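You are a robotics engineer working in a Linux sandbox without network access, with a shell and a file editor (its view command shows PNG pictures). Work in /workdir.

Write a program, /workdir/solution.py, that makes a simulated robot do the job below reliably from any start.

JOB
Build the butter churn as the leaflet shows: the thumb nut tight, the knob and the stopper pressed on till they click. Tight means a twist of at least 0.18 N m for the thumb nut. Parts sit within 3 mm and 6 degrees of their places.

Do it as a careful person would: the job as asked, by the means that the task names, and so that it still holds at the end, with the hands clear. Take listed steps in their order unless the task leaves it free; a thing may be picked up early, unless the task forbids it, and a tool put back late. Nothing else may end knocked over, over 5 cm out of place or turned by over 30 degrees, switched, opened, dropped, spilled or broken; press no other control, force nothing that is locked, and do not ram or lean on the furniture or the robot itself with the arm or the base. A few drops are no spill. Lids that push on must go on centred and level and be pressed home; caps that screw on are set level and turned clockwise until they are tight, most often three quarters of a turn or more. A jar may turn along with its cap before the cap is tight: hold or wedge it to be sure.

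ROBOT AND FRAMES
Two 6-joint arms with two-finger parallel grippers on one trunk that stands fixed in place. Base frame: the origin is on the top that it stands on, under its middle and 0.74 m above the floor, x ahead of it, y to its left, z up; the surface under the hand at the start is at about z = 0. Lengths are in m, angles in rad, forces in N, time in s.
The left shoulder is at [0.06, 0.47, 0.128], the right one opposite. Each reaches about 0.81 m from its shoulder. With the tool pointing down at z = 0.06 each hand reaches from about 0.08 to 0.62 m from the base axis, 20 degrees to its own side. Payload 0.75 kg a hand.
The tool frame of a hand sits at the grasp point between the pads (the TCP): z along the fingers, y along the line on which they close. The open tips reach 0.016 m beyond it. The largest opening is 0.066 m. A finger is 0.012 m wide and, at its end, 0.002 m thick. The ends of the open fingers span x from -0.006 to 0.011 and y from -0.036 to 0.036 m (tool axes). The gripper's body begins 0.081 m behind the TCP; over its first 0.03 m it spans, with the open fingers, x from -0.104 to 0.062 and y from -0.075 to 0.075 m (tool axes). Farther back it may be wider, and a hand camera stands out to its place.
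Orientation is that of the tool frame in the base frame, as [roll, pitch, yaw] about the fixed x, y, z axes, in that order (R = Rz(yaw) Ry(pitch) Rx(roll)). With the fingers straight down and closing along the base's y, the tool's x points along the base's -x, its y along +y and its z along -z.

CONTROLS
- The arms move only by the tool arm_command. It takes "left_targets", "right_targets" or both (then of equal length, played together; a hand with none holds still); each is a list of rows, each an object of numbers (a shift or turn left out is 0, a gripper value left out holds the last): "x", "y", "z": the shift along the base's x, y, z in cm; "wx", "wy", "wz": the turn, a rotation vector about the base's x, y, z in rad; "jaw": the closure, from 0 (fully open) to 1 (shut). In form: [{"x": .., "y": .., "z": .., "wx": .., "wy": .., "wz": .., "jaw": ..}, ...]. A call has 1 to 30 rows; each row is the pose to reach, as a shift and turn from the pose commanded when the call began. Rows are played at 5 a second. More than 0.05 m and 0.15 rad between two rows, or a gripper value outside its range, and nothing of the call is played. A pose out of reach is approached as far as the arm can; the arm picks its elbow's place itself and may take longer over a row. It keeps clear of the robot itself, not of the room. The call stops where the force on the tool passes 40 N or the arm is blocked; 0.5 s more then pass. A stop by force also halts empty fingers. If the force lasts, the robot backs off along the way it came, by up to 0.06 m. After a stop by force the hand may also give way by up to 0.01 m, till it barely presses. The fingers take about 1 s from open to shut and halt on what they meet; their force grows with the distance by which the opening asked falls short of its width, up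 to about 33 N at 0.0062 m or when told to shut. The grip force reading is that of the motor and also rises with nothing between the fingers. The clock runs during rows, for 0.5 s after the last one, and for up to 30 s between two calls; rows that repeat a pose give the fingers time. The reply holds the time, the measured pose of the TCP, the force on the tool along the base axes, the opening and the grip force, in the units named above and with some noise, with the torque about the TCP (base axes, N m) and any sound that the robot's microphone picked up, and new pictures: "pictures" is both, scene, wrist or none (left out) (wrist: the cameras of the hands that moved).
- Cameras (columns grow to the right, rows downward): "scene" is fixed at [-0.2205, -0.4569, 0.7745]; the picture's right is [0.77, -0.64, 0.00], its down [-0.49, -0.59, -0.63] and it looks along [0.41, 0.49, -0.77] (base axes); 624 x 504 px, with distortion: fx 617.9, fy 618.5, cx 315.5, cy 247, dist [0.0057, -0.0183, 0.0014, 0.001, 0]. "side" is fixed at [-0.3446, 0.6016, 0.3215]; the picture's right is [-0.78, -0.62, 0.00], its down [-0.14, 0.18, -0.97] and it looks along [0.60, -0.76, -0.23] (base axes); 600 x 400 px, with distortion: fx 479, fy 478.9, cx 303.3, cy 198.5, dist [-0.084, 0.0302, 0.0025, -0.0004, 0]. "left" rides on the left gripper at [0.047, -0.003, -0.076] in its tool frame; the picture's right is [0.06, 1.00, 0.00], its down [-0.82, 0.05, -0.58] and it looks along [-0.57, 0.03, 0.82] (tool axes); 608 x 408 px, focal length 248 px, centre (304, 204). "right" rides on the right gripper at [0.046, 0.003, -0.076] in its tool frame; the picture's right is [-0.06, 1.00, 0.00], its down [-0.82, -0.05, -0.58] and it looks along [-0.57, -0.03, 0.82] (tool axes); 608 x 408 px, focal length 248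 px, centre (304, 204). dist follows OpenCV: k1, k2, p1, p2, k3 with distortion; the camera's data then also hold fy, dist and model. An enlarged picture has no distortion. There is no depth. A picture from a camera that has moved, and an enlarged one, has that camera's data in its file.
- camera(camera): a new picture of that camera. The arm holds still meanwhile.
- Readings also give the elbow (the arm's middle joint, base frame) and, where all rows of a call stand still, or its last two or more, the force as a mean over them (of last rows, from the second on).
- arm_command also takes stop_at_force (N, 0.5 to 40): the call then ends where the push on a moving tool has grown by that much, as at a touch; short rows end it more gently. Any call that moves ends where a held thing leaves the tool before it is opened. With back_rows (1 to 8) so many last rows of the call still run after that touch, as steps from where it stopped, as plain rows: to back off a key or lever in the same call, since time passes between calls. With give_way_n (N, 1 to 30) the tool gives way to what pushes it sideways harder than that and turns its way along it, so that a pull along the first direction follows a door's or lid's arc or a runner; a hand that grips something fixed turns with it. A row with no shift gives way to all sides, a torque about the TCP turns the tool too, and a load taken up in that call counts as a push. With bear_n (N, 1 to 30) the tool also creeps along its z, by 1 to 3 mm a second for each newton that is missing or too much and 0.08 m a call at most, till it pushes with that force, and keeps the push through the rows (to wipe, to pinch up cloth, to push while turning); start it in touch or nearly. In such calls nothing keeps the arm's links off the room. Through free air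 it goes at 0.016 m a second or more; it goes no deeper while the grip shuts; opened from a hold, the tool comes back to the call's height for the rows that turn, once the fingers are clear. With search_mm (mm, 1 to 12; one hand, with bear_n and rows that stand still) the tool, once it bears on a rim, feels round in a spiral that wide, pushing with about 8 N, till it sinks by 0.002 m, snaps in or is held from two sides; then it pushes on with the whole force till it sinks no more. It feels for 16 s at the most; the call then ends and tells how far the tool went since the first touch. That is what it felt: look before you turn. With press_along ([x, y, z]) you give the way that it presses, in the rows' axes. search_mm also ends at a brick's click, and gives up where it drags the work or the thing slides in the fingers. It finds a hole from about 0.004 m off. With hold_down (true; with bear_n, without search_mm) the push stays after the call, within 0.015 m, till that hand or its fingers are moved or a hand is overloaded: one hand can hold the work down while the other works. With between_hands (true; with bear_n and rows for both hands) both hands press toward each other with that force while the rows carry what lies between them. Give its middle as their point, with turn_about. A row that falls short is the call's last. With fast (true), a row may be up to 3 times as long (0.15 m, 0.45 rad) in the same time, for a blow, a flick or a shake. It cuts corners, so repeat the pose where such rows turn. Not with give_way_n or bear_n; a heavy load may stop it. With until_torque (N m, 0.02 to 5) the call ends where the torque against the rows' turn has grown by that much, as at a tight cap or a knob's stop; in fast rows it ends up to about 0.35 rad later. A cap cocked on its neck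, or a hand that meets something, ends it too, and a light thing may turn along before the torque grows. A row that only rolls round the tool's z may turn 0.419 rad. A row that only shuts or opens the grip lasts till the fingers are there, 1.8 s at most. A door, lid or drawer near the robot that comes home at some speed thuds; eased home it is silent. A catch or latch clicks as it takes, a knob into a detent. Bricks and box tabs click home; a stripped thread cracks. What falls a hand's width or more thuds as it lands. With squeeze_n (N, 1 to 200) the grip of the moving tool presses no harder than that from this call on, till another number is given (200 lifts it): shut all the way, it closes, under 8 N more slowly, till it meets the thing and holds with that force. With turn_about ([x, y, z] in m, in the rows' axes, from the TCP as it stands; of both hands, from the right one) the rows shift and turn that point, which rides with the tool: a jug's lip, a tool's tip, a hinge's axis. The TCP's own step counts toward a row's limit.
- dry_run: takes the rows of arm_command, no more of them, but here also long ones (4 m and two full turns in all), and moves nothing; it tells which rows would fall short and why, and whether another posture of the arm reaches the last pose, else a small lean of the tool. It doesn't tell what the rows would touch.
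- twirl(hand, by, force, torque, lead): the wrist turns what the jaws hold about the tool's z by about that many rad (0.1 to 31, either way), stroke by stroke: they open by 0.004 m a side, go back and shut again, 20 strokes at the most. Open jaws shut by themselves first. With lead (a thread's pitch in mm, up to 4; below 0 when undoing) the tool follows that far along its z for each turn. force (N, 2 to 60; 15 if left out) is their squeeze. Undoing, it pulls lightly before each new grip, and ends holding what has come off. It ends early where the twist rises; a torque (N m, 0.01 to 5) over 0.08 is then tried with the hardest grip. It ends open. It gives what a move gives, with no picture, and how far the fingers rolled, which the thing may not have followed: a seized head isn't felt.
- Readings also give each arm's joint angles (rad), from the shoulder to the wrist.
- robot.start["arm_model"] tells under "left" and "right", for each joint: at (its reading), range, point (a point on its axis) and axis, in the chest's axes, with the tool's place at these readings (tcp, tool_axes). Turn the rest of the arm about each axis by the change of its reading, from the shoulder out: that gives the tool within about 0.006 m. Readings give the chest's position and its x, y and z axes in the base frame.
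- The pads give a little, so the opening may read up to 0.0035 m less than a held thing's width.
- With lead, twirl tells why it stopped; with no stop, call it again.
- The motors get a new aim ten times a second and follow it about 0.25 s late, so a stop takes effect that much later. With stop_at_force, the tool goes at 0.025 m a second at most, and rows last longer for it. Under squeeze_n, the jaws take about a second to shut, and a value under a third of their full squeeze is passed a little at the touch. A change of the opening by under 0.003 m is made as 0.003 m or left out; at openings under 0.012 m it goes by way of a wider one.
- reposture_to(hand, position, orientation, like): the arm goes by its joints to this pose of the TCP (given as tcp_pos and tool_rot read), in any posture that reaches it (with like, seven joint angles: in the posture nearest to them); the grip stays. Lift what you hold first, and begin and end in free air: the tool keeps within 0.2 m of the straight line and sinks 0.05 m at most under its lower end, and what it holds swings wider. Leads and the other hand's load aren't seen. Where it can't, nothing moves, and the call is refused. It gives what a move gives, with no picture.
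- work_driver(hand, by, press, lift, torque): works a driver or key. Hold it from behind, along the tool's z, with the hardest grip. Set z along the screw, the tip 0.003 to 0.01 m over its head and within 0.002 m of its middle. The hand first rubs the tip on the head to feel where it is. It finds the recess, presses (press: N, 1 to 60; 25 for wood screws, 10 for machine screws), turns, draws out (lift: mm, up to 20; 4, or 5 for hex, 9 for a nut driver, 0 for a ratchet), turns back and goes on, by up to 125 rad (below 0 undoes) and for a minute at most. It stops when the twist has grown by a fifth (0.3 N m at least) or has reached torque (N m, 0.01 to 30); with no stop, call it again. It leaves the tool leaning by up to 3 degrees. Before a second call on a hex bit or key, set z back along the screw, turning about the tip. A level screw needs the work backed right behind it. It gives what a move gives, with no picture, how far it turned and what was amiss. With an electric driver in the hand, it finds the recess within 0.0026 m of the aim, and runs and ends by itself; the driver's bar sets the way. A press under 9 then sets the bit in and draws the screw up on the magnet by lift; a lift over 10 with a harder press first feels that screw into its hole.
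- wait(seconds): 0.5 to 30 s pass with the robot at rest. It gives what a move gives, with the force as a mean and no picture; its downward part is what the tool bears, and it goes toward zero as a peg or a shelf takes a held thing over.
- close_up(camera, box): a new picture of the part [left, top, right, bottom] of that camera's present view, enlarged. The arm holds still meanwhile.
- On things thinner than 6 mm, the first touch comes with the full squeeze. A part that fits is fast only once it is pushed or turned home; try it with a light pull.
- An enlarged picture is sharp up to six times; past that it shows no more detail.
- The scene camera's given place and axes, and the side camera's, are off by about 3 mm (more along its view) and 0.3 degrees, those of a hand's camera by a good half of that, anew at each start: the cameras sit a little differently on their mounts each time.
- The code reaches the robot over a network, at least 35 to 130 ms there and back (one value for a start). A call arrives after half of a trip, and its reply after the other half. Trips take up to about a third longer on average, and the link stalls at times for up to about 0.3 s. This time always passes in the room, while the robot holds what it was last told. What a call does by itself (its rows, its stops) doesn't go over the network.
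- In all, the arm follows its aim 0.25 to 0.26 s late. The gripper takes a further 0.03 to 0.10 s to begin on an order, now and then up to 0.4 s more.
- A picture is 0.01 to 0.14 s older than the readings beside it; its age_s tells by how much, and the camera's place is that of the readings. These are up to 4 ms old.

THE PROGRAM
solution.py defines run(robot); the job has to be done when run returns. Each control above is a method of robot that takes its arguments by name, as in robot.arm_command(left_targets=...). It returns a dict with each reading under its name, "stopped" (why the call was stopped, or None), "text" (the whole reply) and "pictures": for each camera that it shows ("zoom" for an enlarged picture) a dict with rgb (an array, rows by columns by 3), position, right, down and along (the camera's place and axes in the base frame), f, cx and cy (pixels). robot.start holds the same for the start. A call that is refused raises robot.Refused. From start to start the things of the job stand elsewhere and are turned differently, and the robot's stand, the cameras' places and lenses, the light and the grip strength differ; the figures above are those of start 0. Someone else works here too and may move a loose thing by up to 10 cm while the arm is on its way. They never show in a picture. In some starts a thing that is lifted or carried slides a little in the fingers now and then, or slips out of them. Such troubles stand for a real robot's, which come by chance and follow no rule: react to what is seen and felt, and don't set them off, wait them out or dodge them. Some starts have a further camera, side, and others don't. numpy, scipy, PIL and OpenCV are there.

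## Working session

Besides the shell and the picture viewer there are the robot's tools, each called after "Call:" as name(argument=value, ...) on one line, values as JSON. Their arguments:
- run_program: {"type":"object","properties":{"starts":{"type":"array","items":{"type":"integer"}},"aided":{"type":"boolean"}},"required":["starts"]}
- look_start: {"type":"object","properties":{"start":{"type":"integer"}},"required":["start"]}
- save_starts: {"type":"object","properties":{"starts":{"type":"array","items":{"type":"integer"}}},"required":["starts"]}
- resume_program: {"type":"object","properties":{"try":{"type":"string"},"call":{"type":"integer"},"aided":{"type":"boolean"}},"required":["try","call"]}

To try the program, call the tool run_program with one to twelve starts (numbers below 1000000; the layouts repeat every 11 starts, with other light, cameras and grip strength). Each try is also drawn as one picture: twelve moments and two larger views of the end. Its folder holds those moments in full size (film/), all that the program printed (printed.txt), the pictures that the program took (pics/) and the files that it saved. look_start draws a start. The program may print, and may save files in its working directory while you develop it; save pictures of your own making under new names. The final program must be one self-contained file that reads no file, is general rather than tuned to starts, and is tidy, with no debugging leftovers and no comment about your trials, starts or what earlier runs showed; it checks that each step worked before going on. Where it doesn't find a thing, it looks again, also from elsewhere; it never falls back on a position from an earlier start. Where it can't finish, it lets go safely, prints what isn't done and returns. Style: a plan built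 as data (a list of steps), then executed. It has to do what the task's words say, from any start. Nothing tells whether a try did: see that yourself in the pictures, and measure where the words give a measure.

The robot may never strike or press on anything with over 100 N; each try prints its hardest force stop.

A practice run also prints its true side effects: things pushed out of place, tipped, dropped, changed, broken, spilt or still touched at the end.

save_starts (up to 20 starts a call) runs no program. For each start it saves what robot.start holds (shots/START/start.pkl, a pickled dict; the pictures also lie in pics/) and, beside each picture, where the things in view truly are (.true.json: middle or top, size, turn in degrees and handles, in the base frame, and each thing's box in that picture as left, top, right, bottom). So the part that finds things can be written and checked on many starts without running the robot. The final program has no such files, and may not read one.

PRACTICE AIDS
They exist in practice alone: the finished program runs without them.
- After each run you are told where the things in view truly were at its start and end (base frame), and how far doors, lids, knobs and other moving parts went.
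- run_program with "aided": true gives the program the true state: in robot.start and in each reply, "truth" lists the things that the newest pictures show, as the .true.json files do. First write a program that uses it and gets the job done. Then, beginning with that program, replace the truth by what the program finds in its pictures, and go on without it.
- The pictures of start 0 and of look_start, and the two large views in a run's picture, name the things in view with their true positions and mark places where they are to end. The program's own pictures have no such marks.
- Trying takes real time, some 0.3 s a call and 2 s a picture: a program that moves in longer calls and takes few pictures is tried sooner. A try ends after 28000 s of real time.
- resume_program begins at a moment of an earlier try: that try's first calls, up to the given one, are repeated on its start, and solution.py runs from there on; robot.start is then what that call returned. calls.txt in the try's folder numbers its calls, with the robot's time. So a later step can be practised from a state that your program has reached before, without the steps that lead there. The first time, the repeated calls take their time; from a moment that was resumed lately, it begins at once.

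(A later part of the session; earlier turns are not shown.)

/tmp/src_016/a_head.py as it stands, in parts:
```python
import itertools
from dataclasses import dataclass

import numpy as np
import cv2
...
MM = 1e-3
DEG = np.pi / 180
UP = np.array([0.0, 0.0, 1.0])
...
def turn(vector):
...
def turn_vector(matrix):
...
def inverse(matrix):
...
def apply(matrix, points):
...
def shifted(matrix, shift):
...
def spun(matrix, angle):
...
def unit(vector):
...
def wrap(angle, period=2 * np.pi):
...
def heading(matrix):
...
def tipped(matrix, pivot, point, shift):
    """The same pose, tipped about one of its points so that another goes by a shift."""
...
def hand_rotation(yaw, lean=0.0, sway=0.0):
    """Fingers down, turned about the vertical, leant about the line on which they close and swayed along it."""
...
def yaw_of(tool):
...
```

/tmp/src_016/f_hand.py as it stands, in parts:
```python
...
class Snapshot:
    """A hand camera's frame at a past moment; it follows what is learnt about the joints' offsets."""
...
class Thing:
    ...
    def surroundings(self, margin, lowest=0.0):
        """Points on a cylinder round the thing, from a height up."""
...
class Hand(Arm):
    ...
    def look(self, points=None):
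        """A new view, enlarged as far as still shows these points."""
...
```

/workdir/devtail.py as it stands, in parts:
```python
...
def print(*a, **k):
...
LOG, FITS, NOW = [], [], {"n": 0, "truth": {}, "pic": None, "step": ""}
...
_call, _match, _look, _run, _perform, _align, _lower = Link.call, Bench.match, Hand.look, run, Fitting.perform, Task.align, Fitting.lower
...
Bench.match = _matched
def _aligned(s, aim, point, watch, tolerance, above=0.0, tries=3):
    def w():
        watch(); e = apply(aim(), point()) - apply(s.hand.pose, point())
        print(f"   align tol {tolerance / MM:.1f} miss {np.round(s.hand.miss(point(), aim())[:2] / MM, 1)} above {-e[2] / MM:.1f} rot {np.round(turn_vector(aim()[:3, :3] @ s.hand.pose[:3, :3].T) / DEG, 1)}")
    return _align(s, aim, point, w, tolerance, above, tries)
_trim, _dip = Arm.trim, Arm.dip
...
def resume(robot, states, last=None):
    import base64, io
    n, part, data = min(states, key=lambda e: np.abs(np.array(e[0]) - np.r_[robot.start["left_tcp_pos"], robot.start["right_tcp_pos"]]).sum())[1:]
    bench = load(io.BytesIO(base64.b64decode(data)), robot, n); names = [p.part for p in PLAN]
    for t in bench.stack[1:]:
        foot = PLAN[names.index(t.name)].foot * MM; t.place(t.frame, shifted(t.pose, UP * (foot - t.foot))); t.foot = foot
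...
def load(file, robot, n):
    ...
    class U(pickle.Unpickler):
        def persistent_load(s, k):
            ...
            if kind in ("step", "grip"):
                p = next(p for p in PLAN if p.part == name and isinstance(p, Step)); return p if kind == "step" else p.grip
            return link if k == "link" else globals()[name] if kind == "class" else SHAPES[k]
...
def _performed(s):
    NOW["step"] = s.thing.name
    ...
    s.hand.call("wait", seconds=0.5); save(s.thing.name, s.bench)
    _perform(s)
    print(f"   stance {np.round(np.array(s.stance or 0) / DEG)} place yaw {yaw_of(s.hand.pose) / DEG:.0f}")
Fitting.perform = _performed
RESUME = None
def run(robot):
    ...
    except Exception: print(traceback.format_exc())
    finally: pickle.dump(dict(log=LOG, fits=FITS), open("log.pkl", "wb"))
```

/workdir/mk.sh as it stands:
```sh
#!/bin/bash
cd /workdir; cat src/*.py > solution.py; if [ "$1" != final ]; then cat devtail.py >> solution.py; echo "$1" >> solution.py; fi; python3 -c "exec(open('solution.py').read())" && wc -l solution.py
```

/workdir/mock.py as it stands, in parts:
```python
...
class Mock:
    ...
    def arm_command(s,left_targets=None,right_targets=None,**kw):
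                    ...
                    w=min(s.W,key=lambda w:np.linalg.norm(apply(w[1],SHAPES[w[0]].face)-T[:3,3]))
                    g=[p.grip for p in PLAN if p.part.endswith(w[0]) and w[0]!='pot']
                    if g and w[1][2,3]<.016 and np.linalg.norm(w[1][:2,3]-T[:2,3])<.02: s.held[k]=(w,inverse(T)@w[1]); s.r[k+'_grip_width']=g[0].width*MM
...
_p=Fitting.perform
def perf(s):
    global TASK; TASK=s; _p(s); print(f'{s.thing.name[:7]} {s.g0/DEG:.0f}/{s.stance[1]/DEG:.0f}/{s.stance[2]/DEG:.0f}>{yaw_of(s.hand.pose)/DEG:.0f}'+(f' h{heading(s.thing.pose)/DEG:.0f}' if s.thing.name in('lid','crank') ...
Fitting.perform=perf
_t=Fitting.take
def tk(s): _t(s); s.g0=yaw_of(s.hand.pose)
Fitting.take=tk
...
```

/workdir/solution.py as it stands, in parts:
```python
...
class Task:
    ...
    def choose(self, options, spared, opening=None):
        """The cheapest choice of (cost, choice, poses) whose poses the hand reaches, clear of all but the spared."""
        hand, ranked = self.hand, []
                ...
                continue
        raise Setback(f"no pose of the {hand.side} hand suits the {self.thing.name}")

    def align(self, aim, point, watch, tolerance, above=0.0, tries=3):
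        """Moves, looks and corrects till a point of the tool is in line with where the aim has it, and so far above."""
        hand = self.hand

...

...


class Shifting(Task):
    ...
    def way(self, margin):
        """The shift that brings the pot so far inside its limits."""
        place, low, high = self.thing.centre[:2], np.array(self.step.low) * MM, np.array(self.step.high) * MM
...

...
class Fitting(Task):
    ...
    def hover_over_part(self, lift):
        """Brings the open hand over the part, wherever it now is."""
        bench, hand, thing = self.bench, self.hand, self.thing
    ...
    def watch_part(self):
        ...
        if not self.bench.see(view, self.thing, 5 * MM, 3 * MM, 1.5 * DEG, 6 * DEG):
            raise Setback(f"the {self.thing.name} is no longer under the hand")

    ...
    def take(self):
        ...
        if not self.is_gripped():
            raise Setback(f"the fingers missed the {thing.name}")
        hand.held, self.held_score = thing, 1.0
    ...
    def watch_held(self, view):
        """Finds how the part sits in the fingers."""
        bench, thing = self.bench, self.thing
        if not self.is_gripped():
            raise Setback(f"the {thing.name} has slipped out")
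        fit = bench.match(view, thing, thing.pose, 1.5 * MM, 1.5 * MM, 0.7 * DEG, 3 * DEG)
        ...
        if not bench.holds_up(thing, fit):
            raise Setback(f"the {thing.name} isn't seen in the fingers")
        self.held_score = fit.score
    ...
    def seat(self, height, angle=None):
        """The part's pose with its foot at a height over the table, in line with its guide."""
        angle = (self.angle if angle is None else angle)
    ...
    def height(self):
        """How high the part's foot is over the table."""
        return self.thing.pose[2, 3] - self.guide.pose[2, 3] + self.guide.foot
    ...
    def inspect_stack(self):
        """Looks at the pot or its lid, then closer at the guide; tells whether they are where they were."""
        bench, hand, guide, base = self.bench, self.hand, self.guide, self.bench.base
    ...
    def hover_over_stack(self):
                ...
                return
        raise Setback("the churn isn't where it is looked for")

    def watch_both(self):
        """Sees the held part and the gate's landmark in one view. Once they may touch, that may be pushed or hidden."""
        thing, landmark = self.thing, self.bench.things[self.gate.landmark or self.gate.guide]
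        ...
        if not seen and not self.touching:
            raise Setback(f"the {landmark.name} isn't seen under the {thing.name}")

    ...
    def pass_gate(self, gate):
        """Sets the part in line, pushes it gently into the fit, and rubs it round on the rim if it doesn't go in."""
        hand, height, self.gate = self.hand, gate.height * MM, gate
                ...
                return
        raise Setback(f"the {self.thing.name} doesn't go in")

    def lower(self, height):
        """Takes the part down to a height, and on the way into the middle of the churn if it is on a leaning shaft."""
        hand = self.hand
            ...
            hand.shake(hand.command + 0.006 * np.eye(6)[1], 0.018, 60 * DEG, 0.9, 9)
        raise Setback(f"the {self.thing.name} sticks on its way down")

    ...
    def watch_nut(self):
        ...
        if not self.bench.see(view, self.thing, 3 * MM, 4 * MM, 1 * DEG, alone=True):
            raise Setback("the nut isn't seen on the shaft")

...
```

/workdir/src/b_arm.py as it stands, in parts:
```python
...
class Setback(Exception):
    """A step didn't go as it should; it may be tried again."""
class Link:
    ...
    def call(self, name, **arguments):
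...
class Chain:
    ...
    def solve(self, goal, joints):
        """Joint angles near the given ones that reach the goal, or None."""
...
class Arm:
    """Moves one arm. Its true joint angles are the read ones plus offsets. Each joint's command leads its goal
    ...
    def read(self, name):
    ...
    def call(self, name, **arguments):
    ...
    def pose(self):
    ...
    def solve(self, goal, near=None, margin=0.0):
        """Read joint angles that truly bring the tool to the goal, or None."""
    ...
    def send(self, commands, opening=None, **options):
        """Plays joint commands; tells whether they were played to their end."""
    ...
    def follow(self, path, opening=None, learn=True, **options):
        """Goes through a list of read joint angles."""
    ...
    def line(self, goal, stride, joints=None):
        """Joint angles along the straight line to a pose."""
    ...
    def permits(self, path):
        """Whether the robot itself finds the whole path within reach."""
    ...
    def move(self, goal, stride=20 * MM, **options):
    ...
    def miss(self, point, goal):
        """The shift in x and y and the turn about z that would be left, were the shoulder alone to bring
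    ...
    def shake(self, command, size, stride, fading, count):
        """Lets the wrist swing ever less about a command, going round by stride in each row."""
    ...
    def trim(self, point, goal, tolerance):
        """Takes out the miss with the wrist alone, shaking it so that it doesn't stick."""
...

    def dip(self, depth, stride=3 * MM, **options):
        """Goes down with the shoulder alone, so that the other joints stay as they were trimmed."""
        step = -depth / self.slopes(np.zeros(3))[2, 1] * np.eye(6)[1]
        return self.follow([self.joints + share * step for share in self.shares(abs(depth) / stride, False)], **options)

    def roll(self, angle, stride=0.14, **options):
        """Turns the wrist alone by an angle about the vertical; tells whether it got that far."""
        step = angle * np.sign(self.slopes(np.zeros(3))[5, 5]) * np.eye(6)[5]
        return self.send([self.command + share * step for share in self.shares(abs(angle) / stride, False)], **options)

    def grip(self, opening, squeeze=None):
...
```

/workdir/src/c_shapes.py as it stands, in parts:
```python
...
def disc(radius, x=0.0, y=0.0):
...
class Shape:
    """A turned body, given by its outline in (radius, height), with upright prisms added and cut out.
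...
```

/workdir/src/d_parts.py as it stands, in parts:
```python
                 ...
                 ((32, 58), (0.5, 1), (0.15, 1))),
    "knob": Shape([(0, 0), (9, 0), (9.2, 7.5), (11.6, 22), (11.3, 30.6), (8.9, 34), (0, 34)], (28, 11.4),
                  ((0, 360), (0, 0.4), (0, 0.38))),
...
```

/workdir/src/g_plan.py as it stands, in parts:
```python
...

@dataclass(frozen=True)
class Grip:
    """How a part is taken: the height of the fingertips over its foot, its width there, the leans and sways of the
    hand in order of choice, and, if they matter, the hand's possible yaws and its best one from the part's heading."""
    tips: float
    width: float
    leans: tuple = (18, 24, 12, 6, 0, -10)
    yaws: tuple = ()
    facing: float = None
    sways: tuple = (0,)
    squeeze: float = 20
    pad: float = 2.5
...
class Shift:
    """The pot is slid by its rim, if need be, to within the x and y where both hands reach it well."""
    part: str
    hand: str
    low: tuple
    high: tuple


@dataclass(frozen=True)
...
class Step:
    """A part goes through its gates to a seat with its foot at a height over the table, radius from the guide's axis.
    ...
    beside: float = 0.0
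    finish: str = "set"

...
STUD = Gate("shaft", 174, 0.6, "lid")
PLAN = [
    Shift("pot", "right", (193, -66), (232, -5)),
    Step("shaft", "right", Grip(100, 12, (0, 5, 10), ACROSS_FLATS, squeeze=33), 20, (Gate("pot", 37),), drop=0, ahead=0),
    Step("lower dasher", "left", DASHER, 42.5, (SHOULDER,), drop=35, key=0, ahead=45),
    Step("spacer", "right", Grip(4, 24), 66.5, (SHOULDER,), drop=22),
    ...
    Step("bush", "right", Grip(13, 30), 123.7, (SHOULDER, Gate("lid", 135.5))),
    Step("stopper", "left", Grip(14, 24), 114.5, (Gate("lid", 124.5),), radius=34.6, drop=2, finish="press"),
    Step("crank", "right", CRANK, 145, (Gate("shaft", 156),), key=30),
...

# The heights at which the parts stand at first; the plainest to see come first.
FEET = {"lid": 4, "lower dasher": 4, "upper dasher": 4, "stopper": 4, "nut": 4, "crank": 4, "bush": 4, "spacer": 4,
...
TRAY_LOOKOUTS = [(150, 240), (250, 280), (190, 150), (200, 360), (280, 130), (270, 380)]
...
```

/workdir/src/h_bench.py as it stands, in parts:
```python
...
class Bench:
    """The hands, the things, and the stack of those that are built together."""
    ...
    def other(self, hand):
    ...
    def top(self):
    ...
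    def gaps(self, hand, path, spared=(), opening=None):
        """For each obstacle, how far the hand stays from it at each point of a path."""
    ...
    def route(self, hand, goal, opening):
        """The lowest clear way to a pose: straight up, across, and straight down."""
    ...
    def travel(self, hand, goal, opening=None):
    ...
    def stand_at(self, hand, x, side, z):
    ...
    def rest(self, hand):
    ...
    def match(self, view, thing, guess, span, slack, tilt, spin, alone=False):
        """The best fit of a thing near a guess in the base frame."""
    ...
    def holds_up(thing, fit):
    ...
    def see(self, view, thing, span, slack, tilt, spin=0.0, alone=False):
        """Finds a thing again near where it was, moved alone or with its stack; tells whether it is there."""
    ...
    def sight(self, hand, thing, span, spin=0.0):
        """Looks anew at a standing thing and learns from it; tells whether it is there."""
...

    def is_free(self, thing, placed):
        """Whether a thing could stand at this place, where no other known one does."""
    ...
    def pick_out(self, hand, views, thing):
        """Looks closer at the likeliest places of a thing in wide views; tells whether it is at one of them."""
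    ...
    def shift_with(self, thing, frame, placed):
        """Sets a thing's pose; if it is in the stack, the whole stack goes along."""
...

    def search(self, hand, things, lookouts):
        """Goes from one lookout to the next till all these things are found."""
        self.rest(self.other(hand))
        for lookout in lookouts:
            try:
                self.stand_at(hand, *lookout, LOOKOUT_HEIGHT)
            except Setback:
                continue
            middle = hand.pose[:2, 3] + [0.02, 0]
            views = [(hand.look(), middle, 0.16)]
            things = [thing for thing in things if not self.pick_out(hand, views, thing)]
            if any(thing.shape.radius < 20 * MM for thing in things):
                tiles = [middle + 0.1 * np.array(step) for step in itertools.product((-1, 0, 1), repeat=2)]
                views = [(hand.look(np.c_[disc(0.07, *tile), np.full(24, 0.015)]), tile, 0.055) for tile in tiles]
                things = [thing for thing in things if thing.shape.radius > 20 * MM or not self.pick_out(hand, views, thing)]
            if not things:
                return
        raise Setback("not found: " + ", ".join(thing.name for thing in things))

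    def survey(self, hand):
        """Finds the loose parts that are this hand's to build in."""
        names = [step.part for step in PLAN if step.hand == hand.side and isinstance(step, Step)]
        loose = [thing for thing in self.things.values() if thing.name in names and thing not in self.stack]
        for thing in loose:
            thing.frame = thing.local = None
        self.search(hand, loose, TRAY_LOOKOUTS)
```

```bash
cd /workdir && cp -r src /tmp/src_018 && python3 - <<'E'
import re
def sub(f,a,b,n=1):
    s=open(f).read(); assert s.count(a)>=1,(f,a); open(f,'w').write(s.replace(a,b,n))
sub('src/d_parts.py','''Shape([(0, 0), (9, 0), (9.2, 7.5), (11.6, 22), (11.3, 30.6), (8.9, 34), (0, 34)], (28, 11.4),''',
 '''Shape([(0, 0), (8.8, 0), (9.2, 6.5), (11.5, 20.8), (11.5, 28.5), (8.9, 34), (0, 34)], (27, 11.5),''')
sub('src/a_head.py','import itertools\nfrom dataclasses import dataclass\n','import itertools\nfrom contextlib import suppress\nfrom dataclasses import dataclass, replace\n')
sub('src/b_arm.py','''    def dip(self, depth, stride=3 * MM, **options):
        """Goes down with the shoulder alone, so that the other joints stay as they were trimmed."""
        step = -depth / self.slopes(np.zeros(3))[2, 1] * np.eye(6)[1]
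        return self.follow([self.joints + share * step for share in self.shares(abs(depth) / stride, False)], **options)

    def roll(self, angle, stride=0.14, **options):
        """Turns the wrist alone by an angle about the vertical; tells whether it got that far."""
        step = angle * np.sign(self.slopes(np.zeros(3))[5, 5]) * np.eye(6)[5]
        return self.send([self.command + share * step for share in self.shares(abs(angle) / stride, False)], **options)
''','''    def dip(self, depth, roll=0.0, **options):
        """Goes down with the shoulder alone, so that the arm stays as it was trimmed, and rolls the wrist about the
        vertical meanwhile; tells whether it got that far."""
        slopes = self.slopes(np.zeros(3))
        step = np.array([0, -depth / slopes[2, 1], 0, 0, 0, roll * np.sign(slopes[5, 5])])
        shares = self.shares(max(abs(depth) / (3 * MM), abs(roll) / 0.125), False)
        return self.follow([self.joints + share * step for share in shares], **options)
''')
s=open('src/g_plan.py').read()
s=s.replace('''@dataclass(frozen=True)
class Shift:''','''@dataclass(frozen=True)
class Survey:
    """A hand finds parts, the plainest first, from lookouts that are given as x and the distance to its own side."""
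    hand: str
    parts: tuple
    lookouts: tuple
    kind = "survey"


@dataclass(frozen=True)
class Shift:''').replace('''    part: str
    hand: str
    low: tuple
    high: tuple
''','''    hand: str
    low: tuple
    high: tuple
    kind = "shift"
''').replace('finish: str = "set"','kind: str = "set"').replace('finish="','kind="')
s=s.replace('''PLAN = [
    Shift("pot", "right", (193, -66), (232, -5)),
''','''TRAY_LOOKOUTS = ((150, 240), (250, 280), (190, 150), (200, 360), (280, 130), (270, 380))
POT_LOOKOUTS = ((200, 50), (230, 130), (230, -40), (290, 40), (170, 170))
TRAYS = {"left": Survey("left", ("lid", "lower dasher", "upper dasher", "stopper"), TRAY_LOOKOUTS),
         "right": Survey("right", ("nut", "crank", "bush", "spacer", "knob", "shaft", "washer"), TRAY_LOOKOUTS)}
CENTRE_POT = Shift("right", (193, -66), (232, -5))

PLAN = [
    TRAYS["left"],
    Survey("right", ("pot",), POT_LOOKOUTS),
    TRAYS["right"],
    CENTRE_POT,
''').replace('''    Step("lower dasher"''','''    CENTRE_POT,
    Step("lower dasher"''')
s=s[:s.index('# The heights at which')]+'''# The heights at which the parts stand at first.
FEET = {"pot": 0, "shaft": 4, "lower dasher": 4, "spacer": 4, "upper dasher": 4, "lid": 4, "bush": 4, "stopper": 4,
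        "crank": 4, "washer": 14, "nut": 4, "knob": 4}
LOOKOUT_HEIGHT = 225
REST = (200, 300, 240)
'''
open('src/g_plan.py','w').write(s)
s=open('src/h_bench.py').read()
s=s[:s.index('    def search(self')]+'''    def search(self, hand, things, lookouts):
        """Goes from one lookout to the next till all these things are found; tells whether they were."""
        self.rest(self.other(hand))
        for lookout in lookouts:
            try:
                self.stand_at(hand, *lookout, LOOKOUT_HEIGHT)
            except Setback:
                continue
            middle = hand.pose[:2, 3] + [0.02, 0]
            views = [(hand.look(), middle, 0.16)]
            things = [thing for thing in things if not self.pick_out(hand, views, thing)]
            if any(thing.shape.radius < 20 * MM for thing in things):
                tiles = [middle + 0.1 * np.array(step) for step in itertools.product((-1, 0, 1), repeat=2)]
                views = [(hand.look(np.c_[disc(0.07, *tile), np.full(24, 0.015)]), tile, 0.055) for tile in tiles]
                things = [thing for thing in things if thing.shape.radius > 20 * MM or not self.pick_out(hand, views, thing)]
            if not things:
                return True
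        return False

    def survey(self, step):
        """Finds anew those parts of a survey that aren't built in yet."""
        things = [self.things[name] for name in step.parts if self.things[name] not in self.stack[1:]]
        for thing in things:
            thing.frame = thing.local = None
        self.search(self.hands[step.hand], things, step.lookouts)

    def find_churn(self, hand):
        if not self.search(hand, [self.base], POT_LOOKOUTS):
            raise Setback("the churn isn't found")
'''
open('src/h_bench.py','w').write(s)
E
cat > src/i_build.py <<'E'


# ---------------------------------------------------------------- carrying out the steps

TIP_REACH = 16 * MM
TIP = UP * TIP_REACH
TRIES = 5


class Task:
    """One step of the plan as it is carried out. After a setback it recovers and is performed again."""

    def __init__(self, bench, step, part="pot"):
        self.bench, self.step = bench, step
        self.hand, self.thing = bench.hands[step.hand], bench.things[part]

    def choose(self, options, spared, opening=None):
        """The cheapest choice of (cost, choice, poses) whose poses the hand reaches, clear of all but the spared."""
        hand, ranked = self.hand, []
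        for cost, choice, goals in options:
            path = [hand.solve(goal, margin=0.02) for goal in goals]
            if all(joints is not None for joints in path):
                gap = self.bench.gaps(hand, path, spared, opening).min()
                if gap > -8 * MM:
                    ranked.append((cost + max(12 - gap / MM, 0) / 3 + max(map(hand.strain, path)), choice, goals))
        for _, choice, goals in sorted(ranked, key=lambda option: option[0])[:12]:
            with suppress(Setback):
                path = self.bench.route(hand, goals[0], opening)
                if hand.permits(path + hand.line(goals[-1], 20 * MM, path[-1])):
                    return choice
        raise Setback(f"no pose of the {hand.side} hand suits the {self.thing.name}")

    def align(self, aim, point, watch, tolerance, above=0.0):
        """Moves, looks and corrects till a point of the tool is in line with where the aim has it, and so far above."""
        hand = self.hand

        def error():
            return apply(aim(), point()) + UP * above - apply(hand.pose, point())

        for _ in range(3):
            tilt = np.linalg.norm(turn_vector(aim()[:3, :3] @ hand.pose[:3, :3].T)[:2])
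            if tilt > 1.8 * DEG or np.linalg.norm(error()[:2]) > 4 * MM or abs(error()[2]) > 7 * MM:
                hand.move(shifted(aim(), UP * above), 10 * MM)
            for _ in range(2):
                if abs(error()[2]) > 1.5 * MM:
                    hand.dip(-error()[2])
            hand.trim(point(), aim(), 0.65 * tolerance)
            watch()
            if np.linalg.norm(hand.miss(point(), aim())[:2]) < tolerance and abs(error()[2]) < 2.5 * MM:
                return

    def rise(self):
        """Takes the fingertips, and what they hold, straight up to over the stack's top."""
        hand, base = self.hand, self.bench.base
        level = self.bench.top + 12 * MM + (base.pose[2, 3] - base.foot if base.frame else 0)
        lowest = min(apply(hand.pose, TIP)[2], hand.held.pose[2, 3] if hand.held else np.inf)
        if lowest < level - 3 * MM:
            hand.move(shifted(hand.pose, UP * (level - lowest)), 12 * MM, learn=False)

    def recover(self):
        self.rise()

    def abandon(self):
        self.recover()


class Surveying(Task):
    def perform(self):
        self.bench.survey(self.step)


class Shifting(Task):
    OPENING = 28 * MM

    def pinch(self, angle, side, lean, shift):
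        rotation = hand_rotation(angle + side * 90 * DEG, lean)
        tips = self.thing.centre + turn(UP * angle)[:, 0] * self.thing.shape.face_radii.mean() - UP * 14 * MM + shift
        return pose(tips - rotation @ [3 * MM, 0, TIP_REACH], rotation)

    def way(self, margin):
        """The shift that brings the pot so far inside its limits."""
        place, low, high = self.thing.centre[:2], np.array(self.step.low) * MM, np.array(self.step.high) * MM
        return np.r_[np.where((place < low) | (place > high), np.clip(place, low + margin, high - margin) - place, 0), 0]

    def slide(self):
        bench, hand, pot = self.bench, self.hand, self.thing
        way, options = self.way(10 * MM), []
        for choice in itertools.product(np.arange(0, 360, 30) * DEG, (1, -1), (0, 12 * DEG)):
            goals = [self.pinch(*choice, shift) for shift in (UP * 80 * MM, 0, way)]
            options.append((2 * abs(unit(way) @ goals[0][:3, 0]) + 0.3 * abs(yaw_of(goals[0])) + choice[2], choice, goals))
        choice = self.choose(options, bench.stack, self.OPENING)
        bench.travel(hand, self.pinch(*choice, UP * 80 * MM), self.OPENING)
        expected = pot.centre
        if not bench.sight(hand, pot, 20 * MM) or np.linalg.norm(pot.centre - expected) > 15 * MM:
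            return
        hand.move(self.pinch(*choice, 0), 12 * MM)
        hand.grip(0, 25)
        if hand.opening < 6 * MM:
            hand.move(shifted(hand.pose, way), 4 * MM, learn=False)
            bench.shift_with(pot, Snapshot(hand), shifted(pot.pose, way))
            pot.stay += 1
        hand.grip(self.OPENING)
        hand.move(shifted(hand.pose, UP * 80 * MM), 15 * MM)

    def perform(self):
        if self.thing.frame is None:
            self.bench.find_churn(self.hand)
        for _ in range(3):
            if self.way(0).any():
                self.bench.rest(self.bench.other(self.hand))
                self.slide()
                self.bench.find_churn(self.hand)

    def recover(self):
        self.hand.grip(self.OPENING)
        self.rise()


class Setting(Task):
    """Takes a part and sets it on its seat."""

    def __init__(self, bench, step):
        super().__init__(bench, step, step.part)
        self.grip, self.opening = step.grip, (step.grip.width + 16) * MM
        self.gate = step.gates[0]
        self.stance = self.stood = None
        self.angle = self.held_score = 0.0
        self.touching = False

    @property
    def guide(self):
        return self.bench.things[self.gate.guide]

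    # ------------------------------------------------------------ taking

    def grasp(self, lift, stance=None):
        yaw, lean, sway = stance or self.stance
        placed = self.thing.pose
        rotation = hand_rotation(yaw + (heading(placed) if self.grip.yaws else 0), lean, sway)
        tips = apply(placed, UP * (self.grip.tips * MM + lift))
        return pose(tips - rotation @ [self.grip.pad * MM, 0, TIP_REACH], rotation)

    def choose_stance(self, lift):
        grip, options = self.grip, []
        for yaw, lean, sway in itertools.product(grip.yaws or range(-120, 121, 20), grip.leans, grip.sways):
            stance = (yaw * DEG, lean * DEG, sway * DEG)
            goals = [self.grasp(height, stance) for height in (lift, 0)]
            twist = yaw_of(goals[0]) if grip.facing is None else wrap((yaw - grip.facing) * DEG)
            options.append((0.5 * grip.leans.index(lean) + 0.1 * abs(sway) + abs(twist), stance, goals))
        self.stance = self.choose(options, [self.thing], self.opening)

    def hover_over_part(self, lift):
        """Brings the open hand over the part, wherever it now is."""
        bench, hand, thing = self.bench, self.hand, self.thing
        for _ in range(3):
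            if thing.frame is None:
                bench.survey(TRAYS[hand.side])
            if thing.frame is None:
                break
            self.choose_stance(lift)
            bench.travel(hand, self.grasp(lift), self.opening)
            expected = thing.centre
            if not bench.sight(hand, thing, 20 * MM, np.pi if thing.shape.radius < 20 * MM else 20 * DEG):
                thing.frame = None
            elif np.linalg.norm(thing.centre - expected) < 25 * MM:
                return
        raise Setback(f"the {thing.name} isn't found")

    def watch_part(self):
        view = self.hand.look(self.thing.surroundings(8 * MM, max(self.thing.shape.face[2] - 70 * MM, 0)))
        if not self.bench.see(view, self.thing, 5 * MM, 3 * MM, 1.5 * DEG, 6 * DEG):
            raise Setback(f"the {self.thing.name} is no longer under the hand")

    def is_gripped(self):
        return -5.5 * MM < self.hand.opening - self.grip.width * MM < 2.5 * MM

    def take(self):
        bench, hand, thing, grip = self.bench, self.hand, self.thing, self.grip
        over = thing.shape.height - grip.tips * MM + 5 * MM
        self.hover_over_part(over + 25 * MM)
        for lift, tolerance in ((over, 2.5 * MM), (0, 1.2 * MM)):
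            self.align(lambda: self.grasp(lift), lambda: TIP, self.watch_part, tolerance)
        self.stood = thing.pose
        hand.grip(0, grip.squeeze)
        if not self.is_gripped():
            raise Setback(f"the fingers missed the {thing.name}")
        hand.held, self.held_score = thing, 1.0
        thing.place(hand, self.stood)
        thing.local = shifted(thing.local, [0, -apply(thing.local, UP * grip.tips * MM)[1], 0])
        if thing.name == "shaft":
            bench.holders.append(self.stood[:3, 3])
        hand.move(shifted(hand.pose, UP * 40 * MM), 10 * MM)
        self.watch_held(hand.look(thing.surroundings(6 * MM)))

    def watch_held(self, view):
        """Finds how the part sits in the fingers."""
        bench, thing = self.bench, self.thing
        if not self.is_gripped():
            raise Setback(f"the {thing.name} has slipped out")
        fit = bench.match(view, thing, thing.pose, 1.5 * MM, 1.5 * MM, 0.7 * DEG, 3 * DEG)
        if fit.score < 0.9 * self.held_score:
            slid = bench.match(view, thing, thing.pose, 6 * MM, 8 * MM, 6 * DEG, 20 * DEG)
            fit = slid if slid.score > fit.score + 0.02 else fit
        if not bench.holds_up(thing, fit):
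            raise Setback(f"the {thing.name} isn't seen in the fingers")
        self.held_score = fit.score
        thing.place(self.hand, view.frame.pose @ fit.pose)

    # ------------------------------------------------------------ building in

    def seat(self, height, angle=None):
        """The part's pose with its foot at a height over the table, in line with its guide."""
        angle = self.angle if angle is None else angle
        if self.step.key is not None:
            angle += heading(self.bench.things["shaft"].pose) + self.step.key * DEG
        return pose(apply(self.guide.pose, [self.step.radius * MM, 0, height - self.guide.foot]), turn(UP * angle))

    def carry(self, height, angle=None):
        return self.seat(height, angle) @ inverse(self.thing.local)

    def height(self):
        """How high the part's foot is over the table."""
        return self.thing.pose[2, 3] - self.guide.pose[2, 3] + self.guide.foot

    def stand_off(self, angle):
        goal = self.carry(self.bench.top + 22 * MM, angle)
        if self.step.beside:
            goal = self.carry(self.bench.top + 22 * MM, angle - yaw_of(goal))
            return shifted(goal, [0, self.step.beside * MM * (1 if self.hand.side == "left" else -1), 0])
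        return shifted(goal, turn(UP * yaw_of(goal))[:, 0] * self.step.ahead * MM)

    def choose_angle(self):
        step, options = self.step, []
        for angle in np.arange(0, 360, 15 if step.key is None else 60) * DEG:
            goals = [self.stand_off(angle), self.carry(self.bench.top, angle), self.carry((step.foot + step.drop) * MM, angle)]
            cost = abs(yaw_of(goals[1])) if step.heading is None else abs(wrap(angle - step.heading * DEG))
            options.append((cost, angle, goals[bool(step.beside):]))
        spared = [member for member in self.bench.stack
                  if np.linalg.norm((member.centre - self.seat(0)[:3, 3])[:2]) < member.shape.radius]
        self.angle = self.choose(options, spared)

    def inspect_stack(self):
        """Looks at the pot or its lid, then closer at the guide; tells whether they are where they were."""
        bench, hand, guide, base = self.bench, self.hand, self.guide, self.bench.base
        if not bench.sight(hand, base, 25 * MM, 0.0 if bench.things["stopper"] in bench.stack else 15 * DEG):
            return False
        if guide is base:
            return True
        guide.place(base.frame, pose(base.pose[:3, 3] + UP * (guide.foot - base.foot), turn(UP * heading(guide.pose))))
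        lowest = max(guide.shape.height - (55 if base.name == "pot" else 30) * MM, 0)
        view = hand.look(guide.surroundings(18 * MM if base.name == "pot" else 8 * MM, lowest))
        span = 8 * MM if base.name == "pot" else 3 * MM
        return any(bench.see(view, guide, span, 1.5 * MM, 0.7 * DEG, spin, alone=True) for spin in (30 * DEG, np.pi))

    def hover_over_stack(self):
        bench, hand = self.bench, self.hand
        self.gate, self.touching = self.step.gates[0], False
        for _ in range(3):
            self.choose_angle()
            bench.travel(hand, self.stand_off(self.angle))
            expected = bench.base.centre
            if not self.inspect_stack():
                bench.find_churn(hand)
            elif np.linalg.norm(bench.base.centre - expected) < 25 * MM:
                self.choose_angle()
                return
        raise Setback("the churn isn't where it is looked for")

    def watch_both(self):
        """Sees the held part and the gate's landmark in one view. Once they may touch, that may be pushed or hidden."""
        thing, landmark = self.thing, self.bench.things[self.gate.landmark or self.gate.guide]
        circle = disc(np.clip(thing.shape.radius + 8 * MM, 20 * MM, 30 * MM))
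        points = apply(thing.pose, [(x, y, z) for x, y in circle for z in (-20 * MM, min(thing.shape.height, 35 * MM))])
        if len(landmark.shape.face_radii):
            points = np.vstack([points, landmark.surroundings(2 * MM, landmark.shape.face[2])])
        view = self.hand.look(points)
        self.watch_held(view)
        alone, spin = self.touching and landmark.hinge is not None, 0.0 if landmark.name == "lid" else 4 * DEG
        seen = any(self.bench.see(view, landmark, span, 1 * MM, 0.5 * DEG, spin, alone) for span in (3.5 * MM, 8 * MM))
        if not seen and not self.touching:
            raise Setback(f"the {landmark.name} isn't seen under the {thing.name}")

    def line_up(self, height, tolerance, above):
        self.align(lambda: self.carry(height), lambda: self.thing.local[:3, 3], self.watch_both, tolerance, above)

    def rub(self, size, fading, count):
        """Leans on the part a little and stirs it round."""
        self.hand.shake(self.hand.command + 0.006 * np.eye(6)[1], size, 60 * DEG, fading, count)

    def pass_gate(self, gate):
        """Sets the part in line, pushes it gently into the fit, and rubs it round on the rim if it doesn't go in."""
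        height, self.gate = gate.height * MM, gate
        for size in (0.018, 0.024, 0.03, 0.036):
            self.line_up(height, gate.tolerance * MM, 4 * MM)
            self.hand.dip(self.height() - height + 8 * MM, learn=False)
            if self.height() > height - 4 * MM:
                self.rub(size, 0.96, 18)
            self.watch_both()
            if self.height() < height - 3.5 * MM:
                return
        raise Setback(f"the {self.thing.name} doesn't go in")

    def lower(self, height):
        """Takes the part down to a height, and on the way into the middle of the churn if it is on a leaning shaft."""
        guide = self.guide
        if guide.hinge is not None:
            lean = (self.bench.base.centre - guide.centre) * [1, 1, 0]
            guide.place(guide.frame, tipped(guide.pose, guide.hinge, guide.shape.face, lean))
        for level in sorted({max(self.height() - 10 * MM, height), height}, reverse=True):
            self.hand.move(self.carry(level), 8 * MM, learn=False)
        for _ in range(3):
            if self.height() < height + 2.5 * MM:
                return
            self.rub(0.018, 0.9, 9)
        raise Setback(f"the {self.thing.name} sticks on its way down")

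    def release(self, height):
        """Opens the fingers; from now on the part belongs to the stack, with its foot at this height."""
        bench, hand, thing = self.bench, self.hand, self.thing
        hand.grip((self.grip.width + 10) * MM)
        hand.held = None
        thing.foot = self.step.foot * MM
        thing.place(Snapshot(hand), self.seat(height))
        thing.stay += 1
        bench.stack.append(thing)
        bench.things["shaft"].hinge = None if bench.things["bush"] in bench.stack else UP * 9 * MM

    def put_on(self):
        self.lower((self.step.foot + self.step.drop) * MM)
        self.release(self.step.foot * MM)

    def fasten(self):
        """A part that is merely set needs no more."""

    def look_at_seat(self):
        """Finds the part on the stack; tells how far over its seat it is."""
        thing = self.thing
        self.rise()
        view = self.hand.look(thing.surroundings(10 * MM, max(thing.shape.face[2] - 70 * MM, 0)))
        if not self.bench.see(view, thing, 6 * MM, 6 * MM, 3 * DEG, 10 * DEG, alone=True):
            raise Setback(f"the {thing.name} isn't seen on the churn")
        error = (thing.pose - self.seat(thing.foot))[:3, 3]
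        if np.linalg.norm(error[:2]) > 5 * MM:
            raise Setback(f"the {thing.name} is beside its seat")
        return error[2]

    def perform(self):
        """Goes on from wherever the part is: loose, in the hand or on the stack."""
        bench = self.bench
        if self.thing not in bench.stack:
            bench.rest(bench.other(self.hand))
            if not self.hand.held:
                self.take()
            self.hover_over_stack()
            self.line_up(bench.top + 7 * MM, 1.5 * MM, 0.0)
            self.touching = True
            for gate in self.step.gates:
                self.pass_gate(gate)
            self.put_on()
        self.fasten()
        if self.look_at_seat() > 5 * MM:
            raise Setback(f"the {self.thing.name} isn't down on its seat")

    def recover(self):
        hand, thing = self.hand, self.thing
        if hand.held:
            hand.call("wait", seconds=1)
            if not self.is_gripped():
                hand.held = thing.frame = None
        if not hand.held:
            hand.grip(max(hand.opening, (self.grip.width + 10) * MM))
        self.rise()
        if self.bench.base.name == "pot":
            Shifting(self.bench, replace(CENTRE_POT, hand=self.bench.other(hand).side if hand.held else "right")).perform()

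    def abandon(self):
        """Puts a held part back where it stood."""
        hand = self.hand
        with suppress(Setback):
            self.recover()
        if hand.held:
            goal = self.stood @ inverse(self.thing.local)
            self.bench.travel(hand, shifted(goal, UP * 40 * MM))
            hand.move(shifted(goal, UP * MM), 8 * MM)
            hand.grip(self.opening)
            hand.held = self.thing.frame = None
            self.rise()


class Pressing(Setting):
    """Sets a part into its fit and presses it home with the shut fingers."""

    FORCES = (10, 14, 18, 21, 24, 27, 30)

    def __init__(self, bench, step):
        super().__init__(bench, step)
        bench.link.sounds.clear()

    def has_clicked(self):
        return any(word in sound for sound in self.bench.link.sounds for word in ("snap", "click"))

    def put_on(self):
        self.release(self.height())

    def fingertips_on(self, stance, lift):
        rotation = hand_rotation(*stance)
        return pose(apply(self.thing.pose, UP * (self.thing.shape.height + lift)) - rotation @ TIP, rotation)

    def fasten(self):
        hand, options = self.hand, []
        if self.has_clicked():
            return
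        self.look_at_seat()
        for twist, lean in itertools.product(np.array([0, -20, 20, -40, 40]) * DEG, np.array([6, 12, 18, 24]) * DEG):
            stance = (yaw_of(hand.pose) + twist, lean)
            options.append((5 * lean + abs(twist), stance, [self.fingertips_on(stance, lift) for lift in (35 * MM, 0)]))
        stance = self.choose(options, [self.thing, self.guide], 0.0)
        self.bench.travel(hand, self.fingertips_on(stance, 35 * MM), 0.0)
        hand.grip(0, 33)
        self.align(lambda: self.fingertips_on(stance, 7 * MM), lambda: TIP, lambda: None, 1 * MM)
        hand.dip(7 * MM, learn=False)
        for force in self.FORCES:
            if not self.has_clicked():
                hand.send([hand.command] * 10, bear_n=force, press_along=[0, 0, -1])
        hand.move(shifted(hand.pose, UP * 45 * MM), 12 * MM, learn=False)
        hand.grip(45 * MM)
        if not self.has_clicked():
            raise Setback(f"the {self.thing.name} hasn't clicked")
        self.thing.place(Snapshot(hand), self.seat(self.thing.foot))


class Blocker:
    """The shut fingers of a free hand stand in the crank's way, so that the shaft can't turn with the nut."""

    RADIUS, HEIGHT = 36 * MM, 151 * MM

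    def __init__(self, bench, hand):
        self.bench, self.hand = bench, hand
        self.centre = self.angle = None
        self.near = False

    def stance(self, out, rise=0.0, lean=78 * DEG):
        rotation = hand_rotation(self.angle, lean)
        tips = np.r_[self.centre[:2], self.HEIGHT + rise] + turn(UP * self.angle)[:, 0] * (self.RADIUS + out)
        return pose(tips - rotation @ [3 * MM, 0, TIP_REACH], rotation)

    def go_in(self):
        bench, hand = self.bench, self.hand
        crank = heading(bench.things["crank"].pose)
        self.angle = next(angle for angle in np.array([80, 90, 70, 60, 100, 50]) * DEG if abs(wrap(angle - crank)) > 24 * DEG)
        self.centre = bench.base.centre
        bench.travel(hand, self.stance(118 * MM, 40 * MM, 20 * DEG), 0.0)
        self.near = True
        hand.move(self.stance(58 * MM, 15 * MM))
        for out in (30 * MM, 0):
            self.centre = bench.glance(hand)
            hand.move(self.stance(out), 8 * MM)

    def go_out(self):
        if self.near:
            self.hand.move(self.stance(58 * MM, 15 * MM), 12 * MM)
            self.hand.move(self.stance(118 * MM, 40 * MM, 20 * DEG))
            self.near = False


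class Screwing(Setting):
    """Sets the nut on its thread and turns it by half turns till it is tight."""

    TORQUE, STROKES = 0.26, 24

    def __init__(self, bench, step):
        super().__init__(bench, step)
        self.blocker = Blocker(bench, bench.other(self.hand))
        self.tight = False

    def put_on(self):
        self.hand.dip(3 * MM, -90 * DEG - yaw_of(self.hand.pose), learn=False, until_torque=self.TORQUE)
        self.release(self.height())

    def regrip(self):
        rotation = hand_rotation(yaw_of(self.hand.pose))
        return pose(np.r_[self.thing.centre[:2], self.seat((self.step.foot + 7) * MM)[2, 3]] - rotation @ TIP, rotation)

    def watch_nut(self):
        base = self.bench.base
        view = self.hand.look(base.surroundings(2 * MM, base.shape.face[2]))
        self.bench.see(view, base, 8 * MM, 1.5 * MM, 0.5 * DEG)
        if not self.bench.see(view, self.thing, 3 * MM, 4 * MM, 1 * DEG, alone=True):
            raise Setback("the nut isn't seen on the shaft")

    def stroke(self, angle):
        """Grips the nut anew and turns it; tells whether it resisted with the full torque."""
        hand = self.hand
        hand.dip(-2 * MM, -angle / 2 - yaw_of(hand.pose), learn=False)
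        self.watch_nut()
        if np.linalg.norm(hand.miss(TIP, self.regrip())[:2]) > 1.5 * MM or abs((self.regrip() - hand.pose)[2, 3]) > 2.5 * MM:
            self.align(self.regrip, lambda: TIP, self.watch_nut, 1.5 * MM)
        hand.grip(0, 30)
        if not self.is_gripped():
            raise Setback("the fingers missed the nut")
        hand.dip(2 * MM, angle, learn=False, until_torque=self.TORQUE * (1 if angle < 0 else 1.5))
        resisted = "torque" in (self.bench.link.reading["stopped"] or "")
        hand.grip((self.grip.width + 10) * MM)
        return resisted

    def fasten(self):
        if self.tight:
            return
        self.blocker.go_in()
        resisted = []
        while not self.tight:
            if len(resisted) >= self.STROKES:
                raise Setback("the nut doesn't get tight")
            resisted.append(self.stroke(-np.pi))
            if resisted[-2:] == [True, True]:
                self.tight = self.height() < (self.step.foot + 3) * MM
                if not self.tight:
                    self.stroke(np.pi)
                    resisted.append(False)
        self.withdraw()

    def withdraw(self):
        self.rise()
        self.hand.dip(0, -yaw_of(self.hand.pose))
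        self.blocker.go_out()

    def recover(self):
        super().recover()
        self.withdraw()


TASKS = {"survey": Surveying, "shift": Shifting, "set": Setting, "press": Pressing, "screw": Screwing}


def carry_out(task):
    """Tries a task till it is done; gives the last setback if it can't be."""
    for attempt in range(1, TRIES + 1):
        try:
            return task.perform()
        except Setback as setback:
            with suppress(Setback):
                task.recover() if attempt < TRIES else task.abandon()
            if attempt == TRIES:
                return setback


def execute(bench, plan):
    for index, step in enumerate(plan):
        setback = carry_out(TASKS[step.kind](bench, step))
        if setback and isinstance(step, Step):
            left = [later.part for later in plan[index:] if isinstance(later, Step)]
            print(f"Not done: {', '.join(left)} ({setback}).")
            break
    for hand in bench.hands.values():
        with suppress(Setback):
            bench.rest(hand)


def run(robot):
    execute(Bench(robot), PLAN)
E
python3 - <<'E'
def sub(f,a,b,n=1):
    s=open(f).read(); assert s.count(a)>=1,(f,a); open(f,'w').write(s.replace(a,b,n))
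sub('/workdir/src/h_bench.py','''    def is_free(self''','''    def glance(self, hand):
        """Where this hand sees the middle of the stack; what the other hand knows of it stays as it is."""
        known = [(member, member.frame, member.local) for member in self.stack]
        seen, centre = self.sight(hand, self.base, 25 * MM), self.base.centre
        for member, frame, local in known:
            member.frame, member.local = frame, local
        if not seen:
            raise Setback("the churn isn't seen from the side")
        return centre

    def is_free(self''')
E
```

```text
(no output)
```

```bash
cd /workdir && python3 - <<'E'
def sub(f,a,b,n=1):
    s=open(f).read(); assert s.count(a)>=1,(f,a); open(f,'w').write(s.replace(a,b,n))
sub('src/b_arm.py','abs(roll) / 0.125), False)','abs(roll) / 0.12), bool(roll))')
f='src/i_build.py'
sub(f,'''return any(bench.see(view, guide, span, 1.5 * MM, 0.7 * DEG, spin, alone=True) for spin in (30 * DEG, np.pi))''','''return bench.see(view, guide, span, 1.5 * MM, 0.7 * DEG, np.pi, alone=True)''')
sub(f,'''            bench.rest(bench.other(self.hand))
            if not self.hand.held:''','''            bench.rest(bench.other(self.hand))
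            if bench.base.frame is None:
                bench.find_churn(self.hand)
            if not self.hand.held:''')
sub(f,'''            if not self.is_gripped():
                hand.held = thing.frame = None
        if not hand.held:''','''        if hand.held and not self.is_gripped():
            if self.touching:
                self.release(self.step.foot * MM)
            else:
                hand.held = thing.frame = None
        if not hand.held:''')
sub(f,'replace(CENTRE_POT,','replace(RECENTRE_POT,')
sub(f,'''                    resisted.append(False)
        self.withdraw()
''','''                    resisted.append(False)
        crank = self.bench.things["crank"]
        crank.place(crank.frame, spun(crank.pose, self.blocker.angle - heading(crank.pose)))
        self.withdraw()
''')
f='src/g_plan.py'
sub(f,'''CENTRE_POT = Shift("right", (193, -66), (232, -5))
''','''RECENTRE_POT = Shift("right", (186, -74), (240, 3))
''')
sub(f,'''    TRAYS["right"],
    CENTRE_POT,''','''    TRAYS["right"],
    Shift("right", (193, -66), (232, -5)),''')
sub(f,'''    CENTRE_POT,
    Step("lower''','''    RECENTRE_POT,
    Step("lower''')
s=open('devtail.py').read()
s=s.replace('Fitting','Setting').replace('def _aligned(s, aim, point, watch, tolerance, above=0.0, tries=3):','def _aligned(s, aim, point, watch, tolerance, above=0.0):').replace('tolerance, above, tries)','tolerance, above)')
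s=s.replace('''    _perform(s)
''','''    try: _perform(s)
    except Setback as e: print(f"SETBACK {s.thing.name} #{NOW['n']}: {e}"); s.bench.link.call("camera", camera="scene"); raise
''')
s=s.replace('''RESUME = None''','''_seat, _stroke, _send, _survey, _slide, _choose = Setting.look_at_seat, Screwing.stroke, Arm.send, Bench.survey, Shifting.slide, Shifting.perform
def _seated(s):
    r = _seat(s); print("CHECK", s.thing.name, np.round((s.thing.pose - s.seat(s.thing.foot))[:3, 3] / MM, 1)); return r
def _stroked(s, angle):
    r = _stroke(s, angle); h = s.hand
    print("TWIRL", r, "yaw", round(yaw_of(h.pose) / DEG), "h", round(s.height() / MM, 1), "z", round(h.pose[2, 3] / MM, 1), "L", s.bench.other(h).read("tcp_pos"),
          [(k, NOW["truth"][k][0]["centre"], NOW["truth"][k][0]["yaw"]) for k in ("nut", "crank") if k in NOW["truth"]]); return r
def _sent(s, commands, opening=None, **o):
    r = _send(s, commands, opening, **o)
    if "bear_n" in o: print("PRESS", o["bear_n"], s.read("tcp_pos"), s.read("contact_force"))
    return r
def _surveyed(s, step):
    print(f"== survey {step.hand} #{NOW['n']}"); _survey(s, step)
    missing = [n for n in step.parts if s.things[n].frame is None]
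    if missing: print("MISSING", missing)
def _slid(s):
    print("SLIDE", s.hand.side, np.round(s.thing.centre / MM), np.round(s.way(10 * MM) / MM)); _slide(s)
def _shifted(s):
    try: _choose(s)
    except Setback as e: print(f"SETBACK shift #{NOW['n']}: {e}"); raise
Setting.look_at_seat, Screwing.stroke, Arm.send, Bench.survey, Shifting.slide, Shifting.perform = _seated, _stroked, _sent, _surveyed, _slid, _shifted
RESUME = None''')
s=s.replace('''next(p for p in PLAN if p.part == name and isinstance(p, Step))''','''next(p for p in PLAN if isinstance(p, Step) and p.part == name)''').replace('names = [p.part for p in PLAN]','names = [getattr(p, "part", "") for p in PLAN]')
s=s.replace('''    finally: pickle''','''    finally: print(f"end #{NOW['n']} t {LOG[-1]['r'].get('clock')}"); pickle''')
open('devtail.py','w').write(s)
s=open('mock.py').read().replace('Fitting','Setting').replace("if p.part.endswith(w[0]) and w[0]!='pot'","if isinstance(p,Step) and p.part.endswith(w[0])")
s=s.replace("global TASK; TASK=s; _p(s);","global TASK; TASK=s\n    try: _p(s)\n    except Setback as e: print('SETBACK',e,end='|'); raise\n    if 1:")
s=s.replace("_t=Setting.take","""_st=Screwing.stroke
def stk(s,a):
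    Setting.is_gripped,old=lambda s:True,Setting.is_gripped
    try: _st(s,a)
    finally: Setting.is_gripped=old
    return True
Screwing.stroke=stk
_t=Setting.take""")
open('mock.py','w').write(s)
E
./mk.sh "" && timeout 550 python3 mock.py 0 2 7
```

```text
1908 solution.py
0 12: drag yaw 90 shaft 29/0/0>-0|lower d 28/18/0>60|spacer -60/18/0>1|upper d 28/18/0>60|lid -32/20/0>75 h15|bush -0/18/0>1|stopper 20/18/0>37|crank -71/18/5>-40 h-60|washer -0/18/0>1|nut -40/0/0>-0|knob -0/18/0>1|clock 367 pics 135 cpu 9
2 12: shaft -30/0/0>0|lower d 25/18/0>60|spacer -60/18/0>0|upper d 25/18/0>60|lid -45/20/0>80 h30|bush -0/18/0>0|stopper 20/18/0>40|crank -80/18/5>-50 h-60|washer -0/18/0>0|nut -40/0/0>0|knob -20/18/0>-5|clock 360 pics 134 cpu 8
7 12: shaft 27/0/0>0|lower d 30/18/0>60|spacer -60/18/0>3|upper d 30/12/0>60|lid -40/20/0>80 h30|bush 0/18/0>3|stopper 0/18/0>45|crank -73/18/5>-40 h-60|washer 0/18/0>3|nut -40/0/0>0|knob -20/18/0>-2|clock 348 pics 132 cpu 8
```

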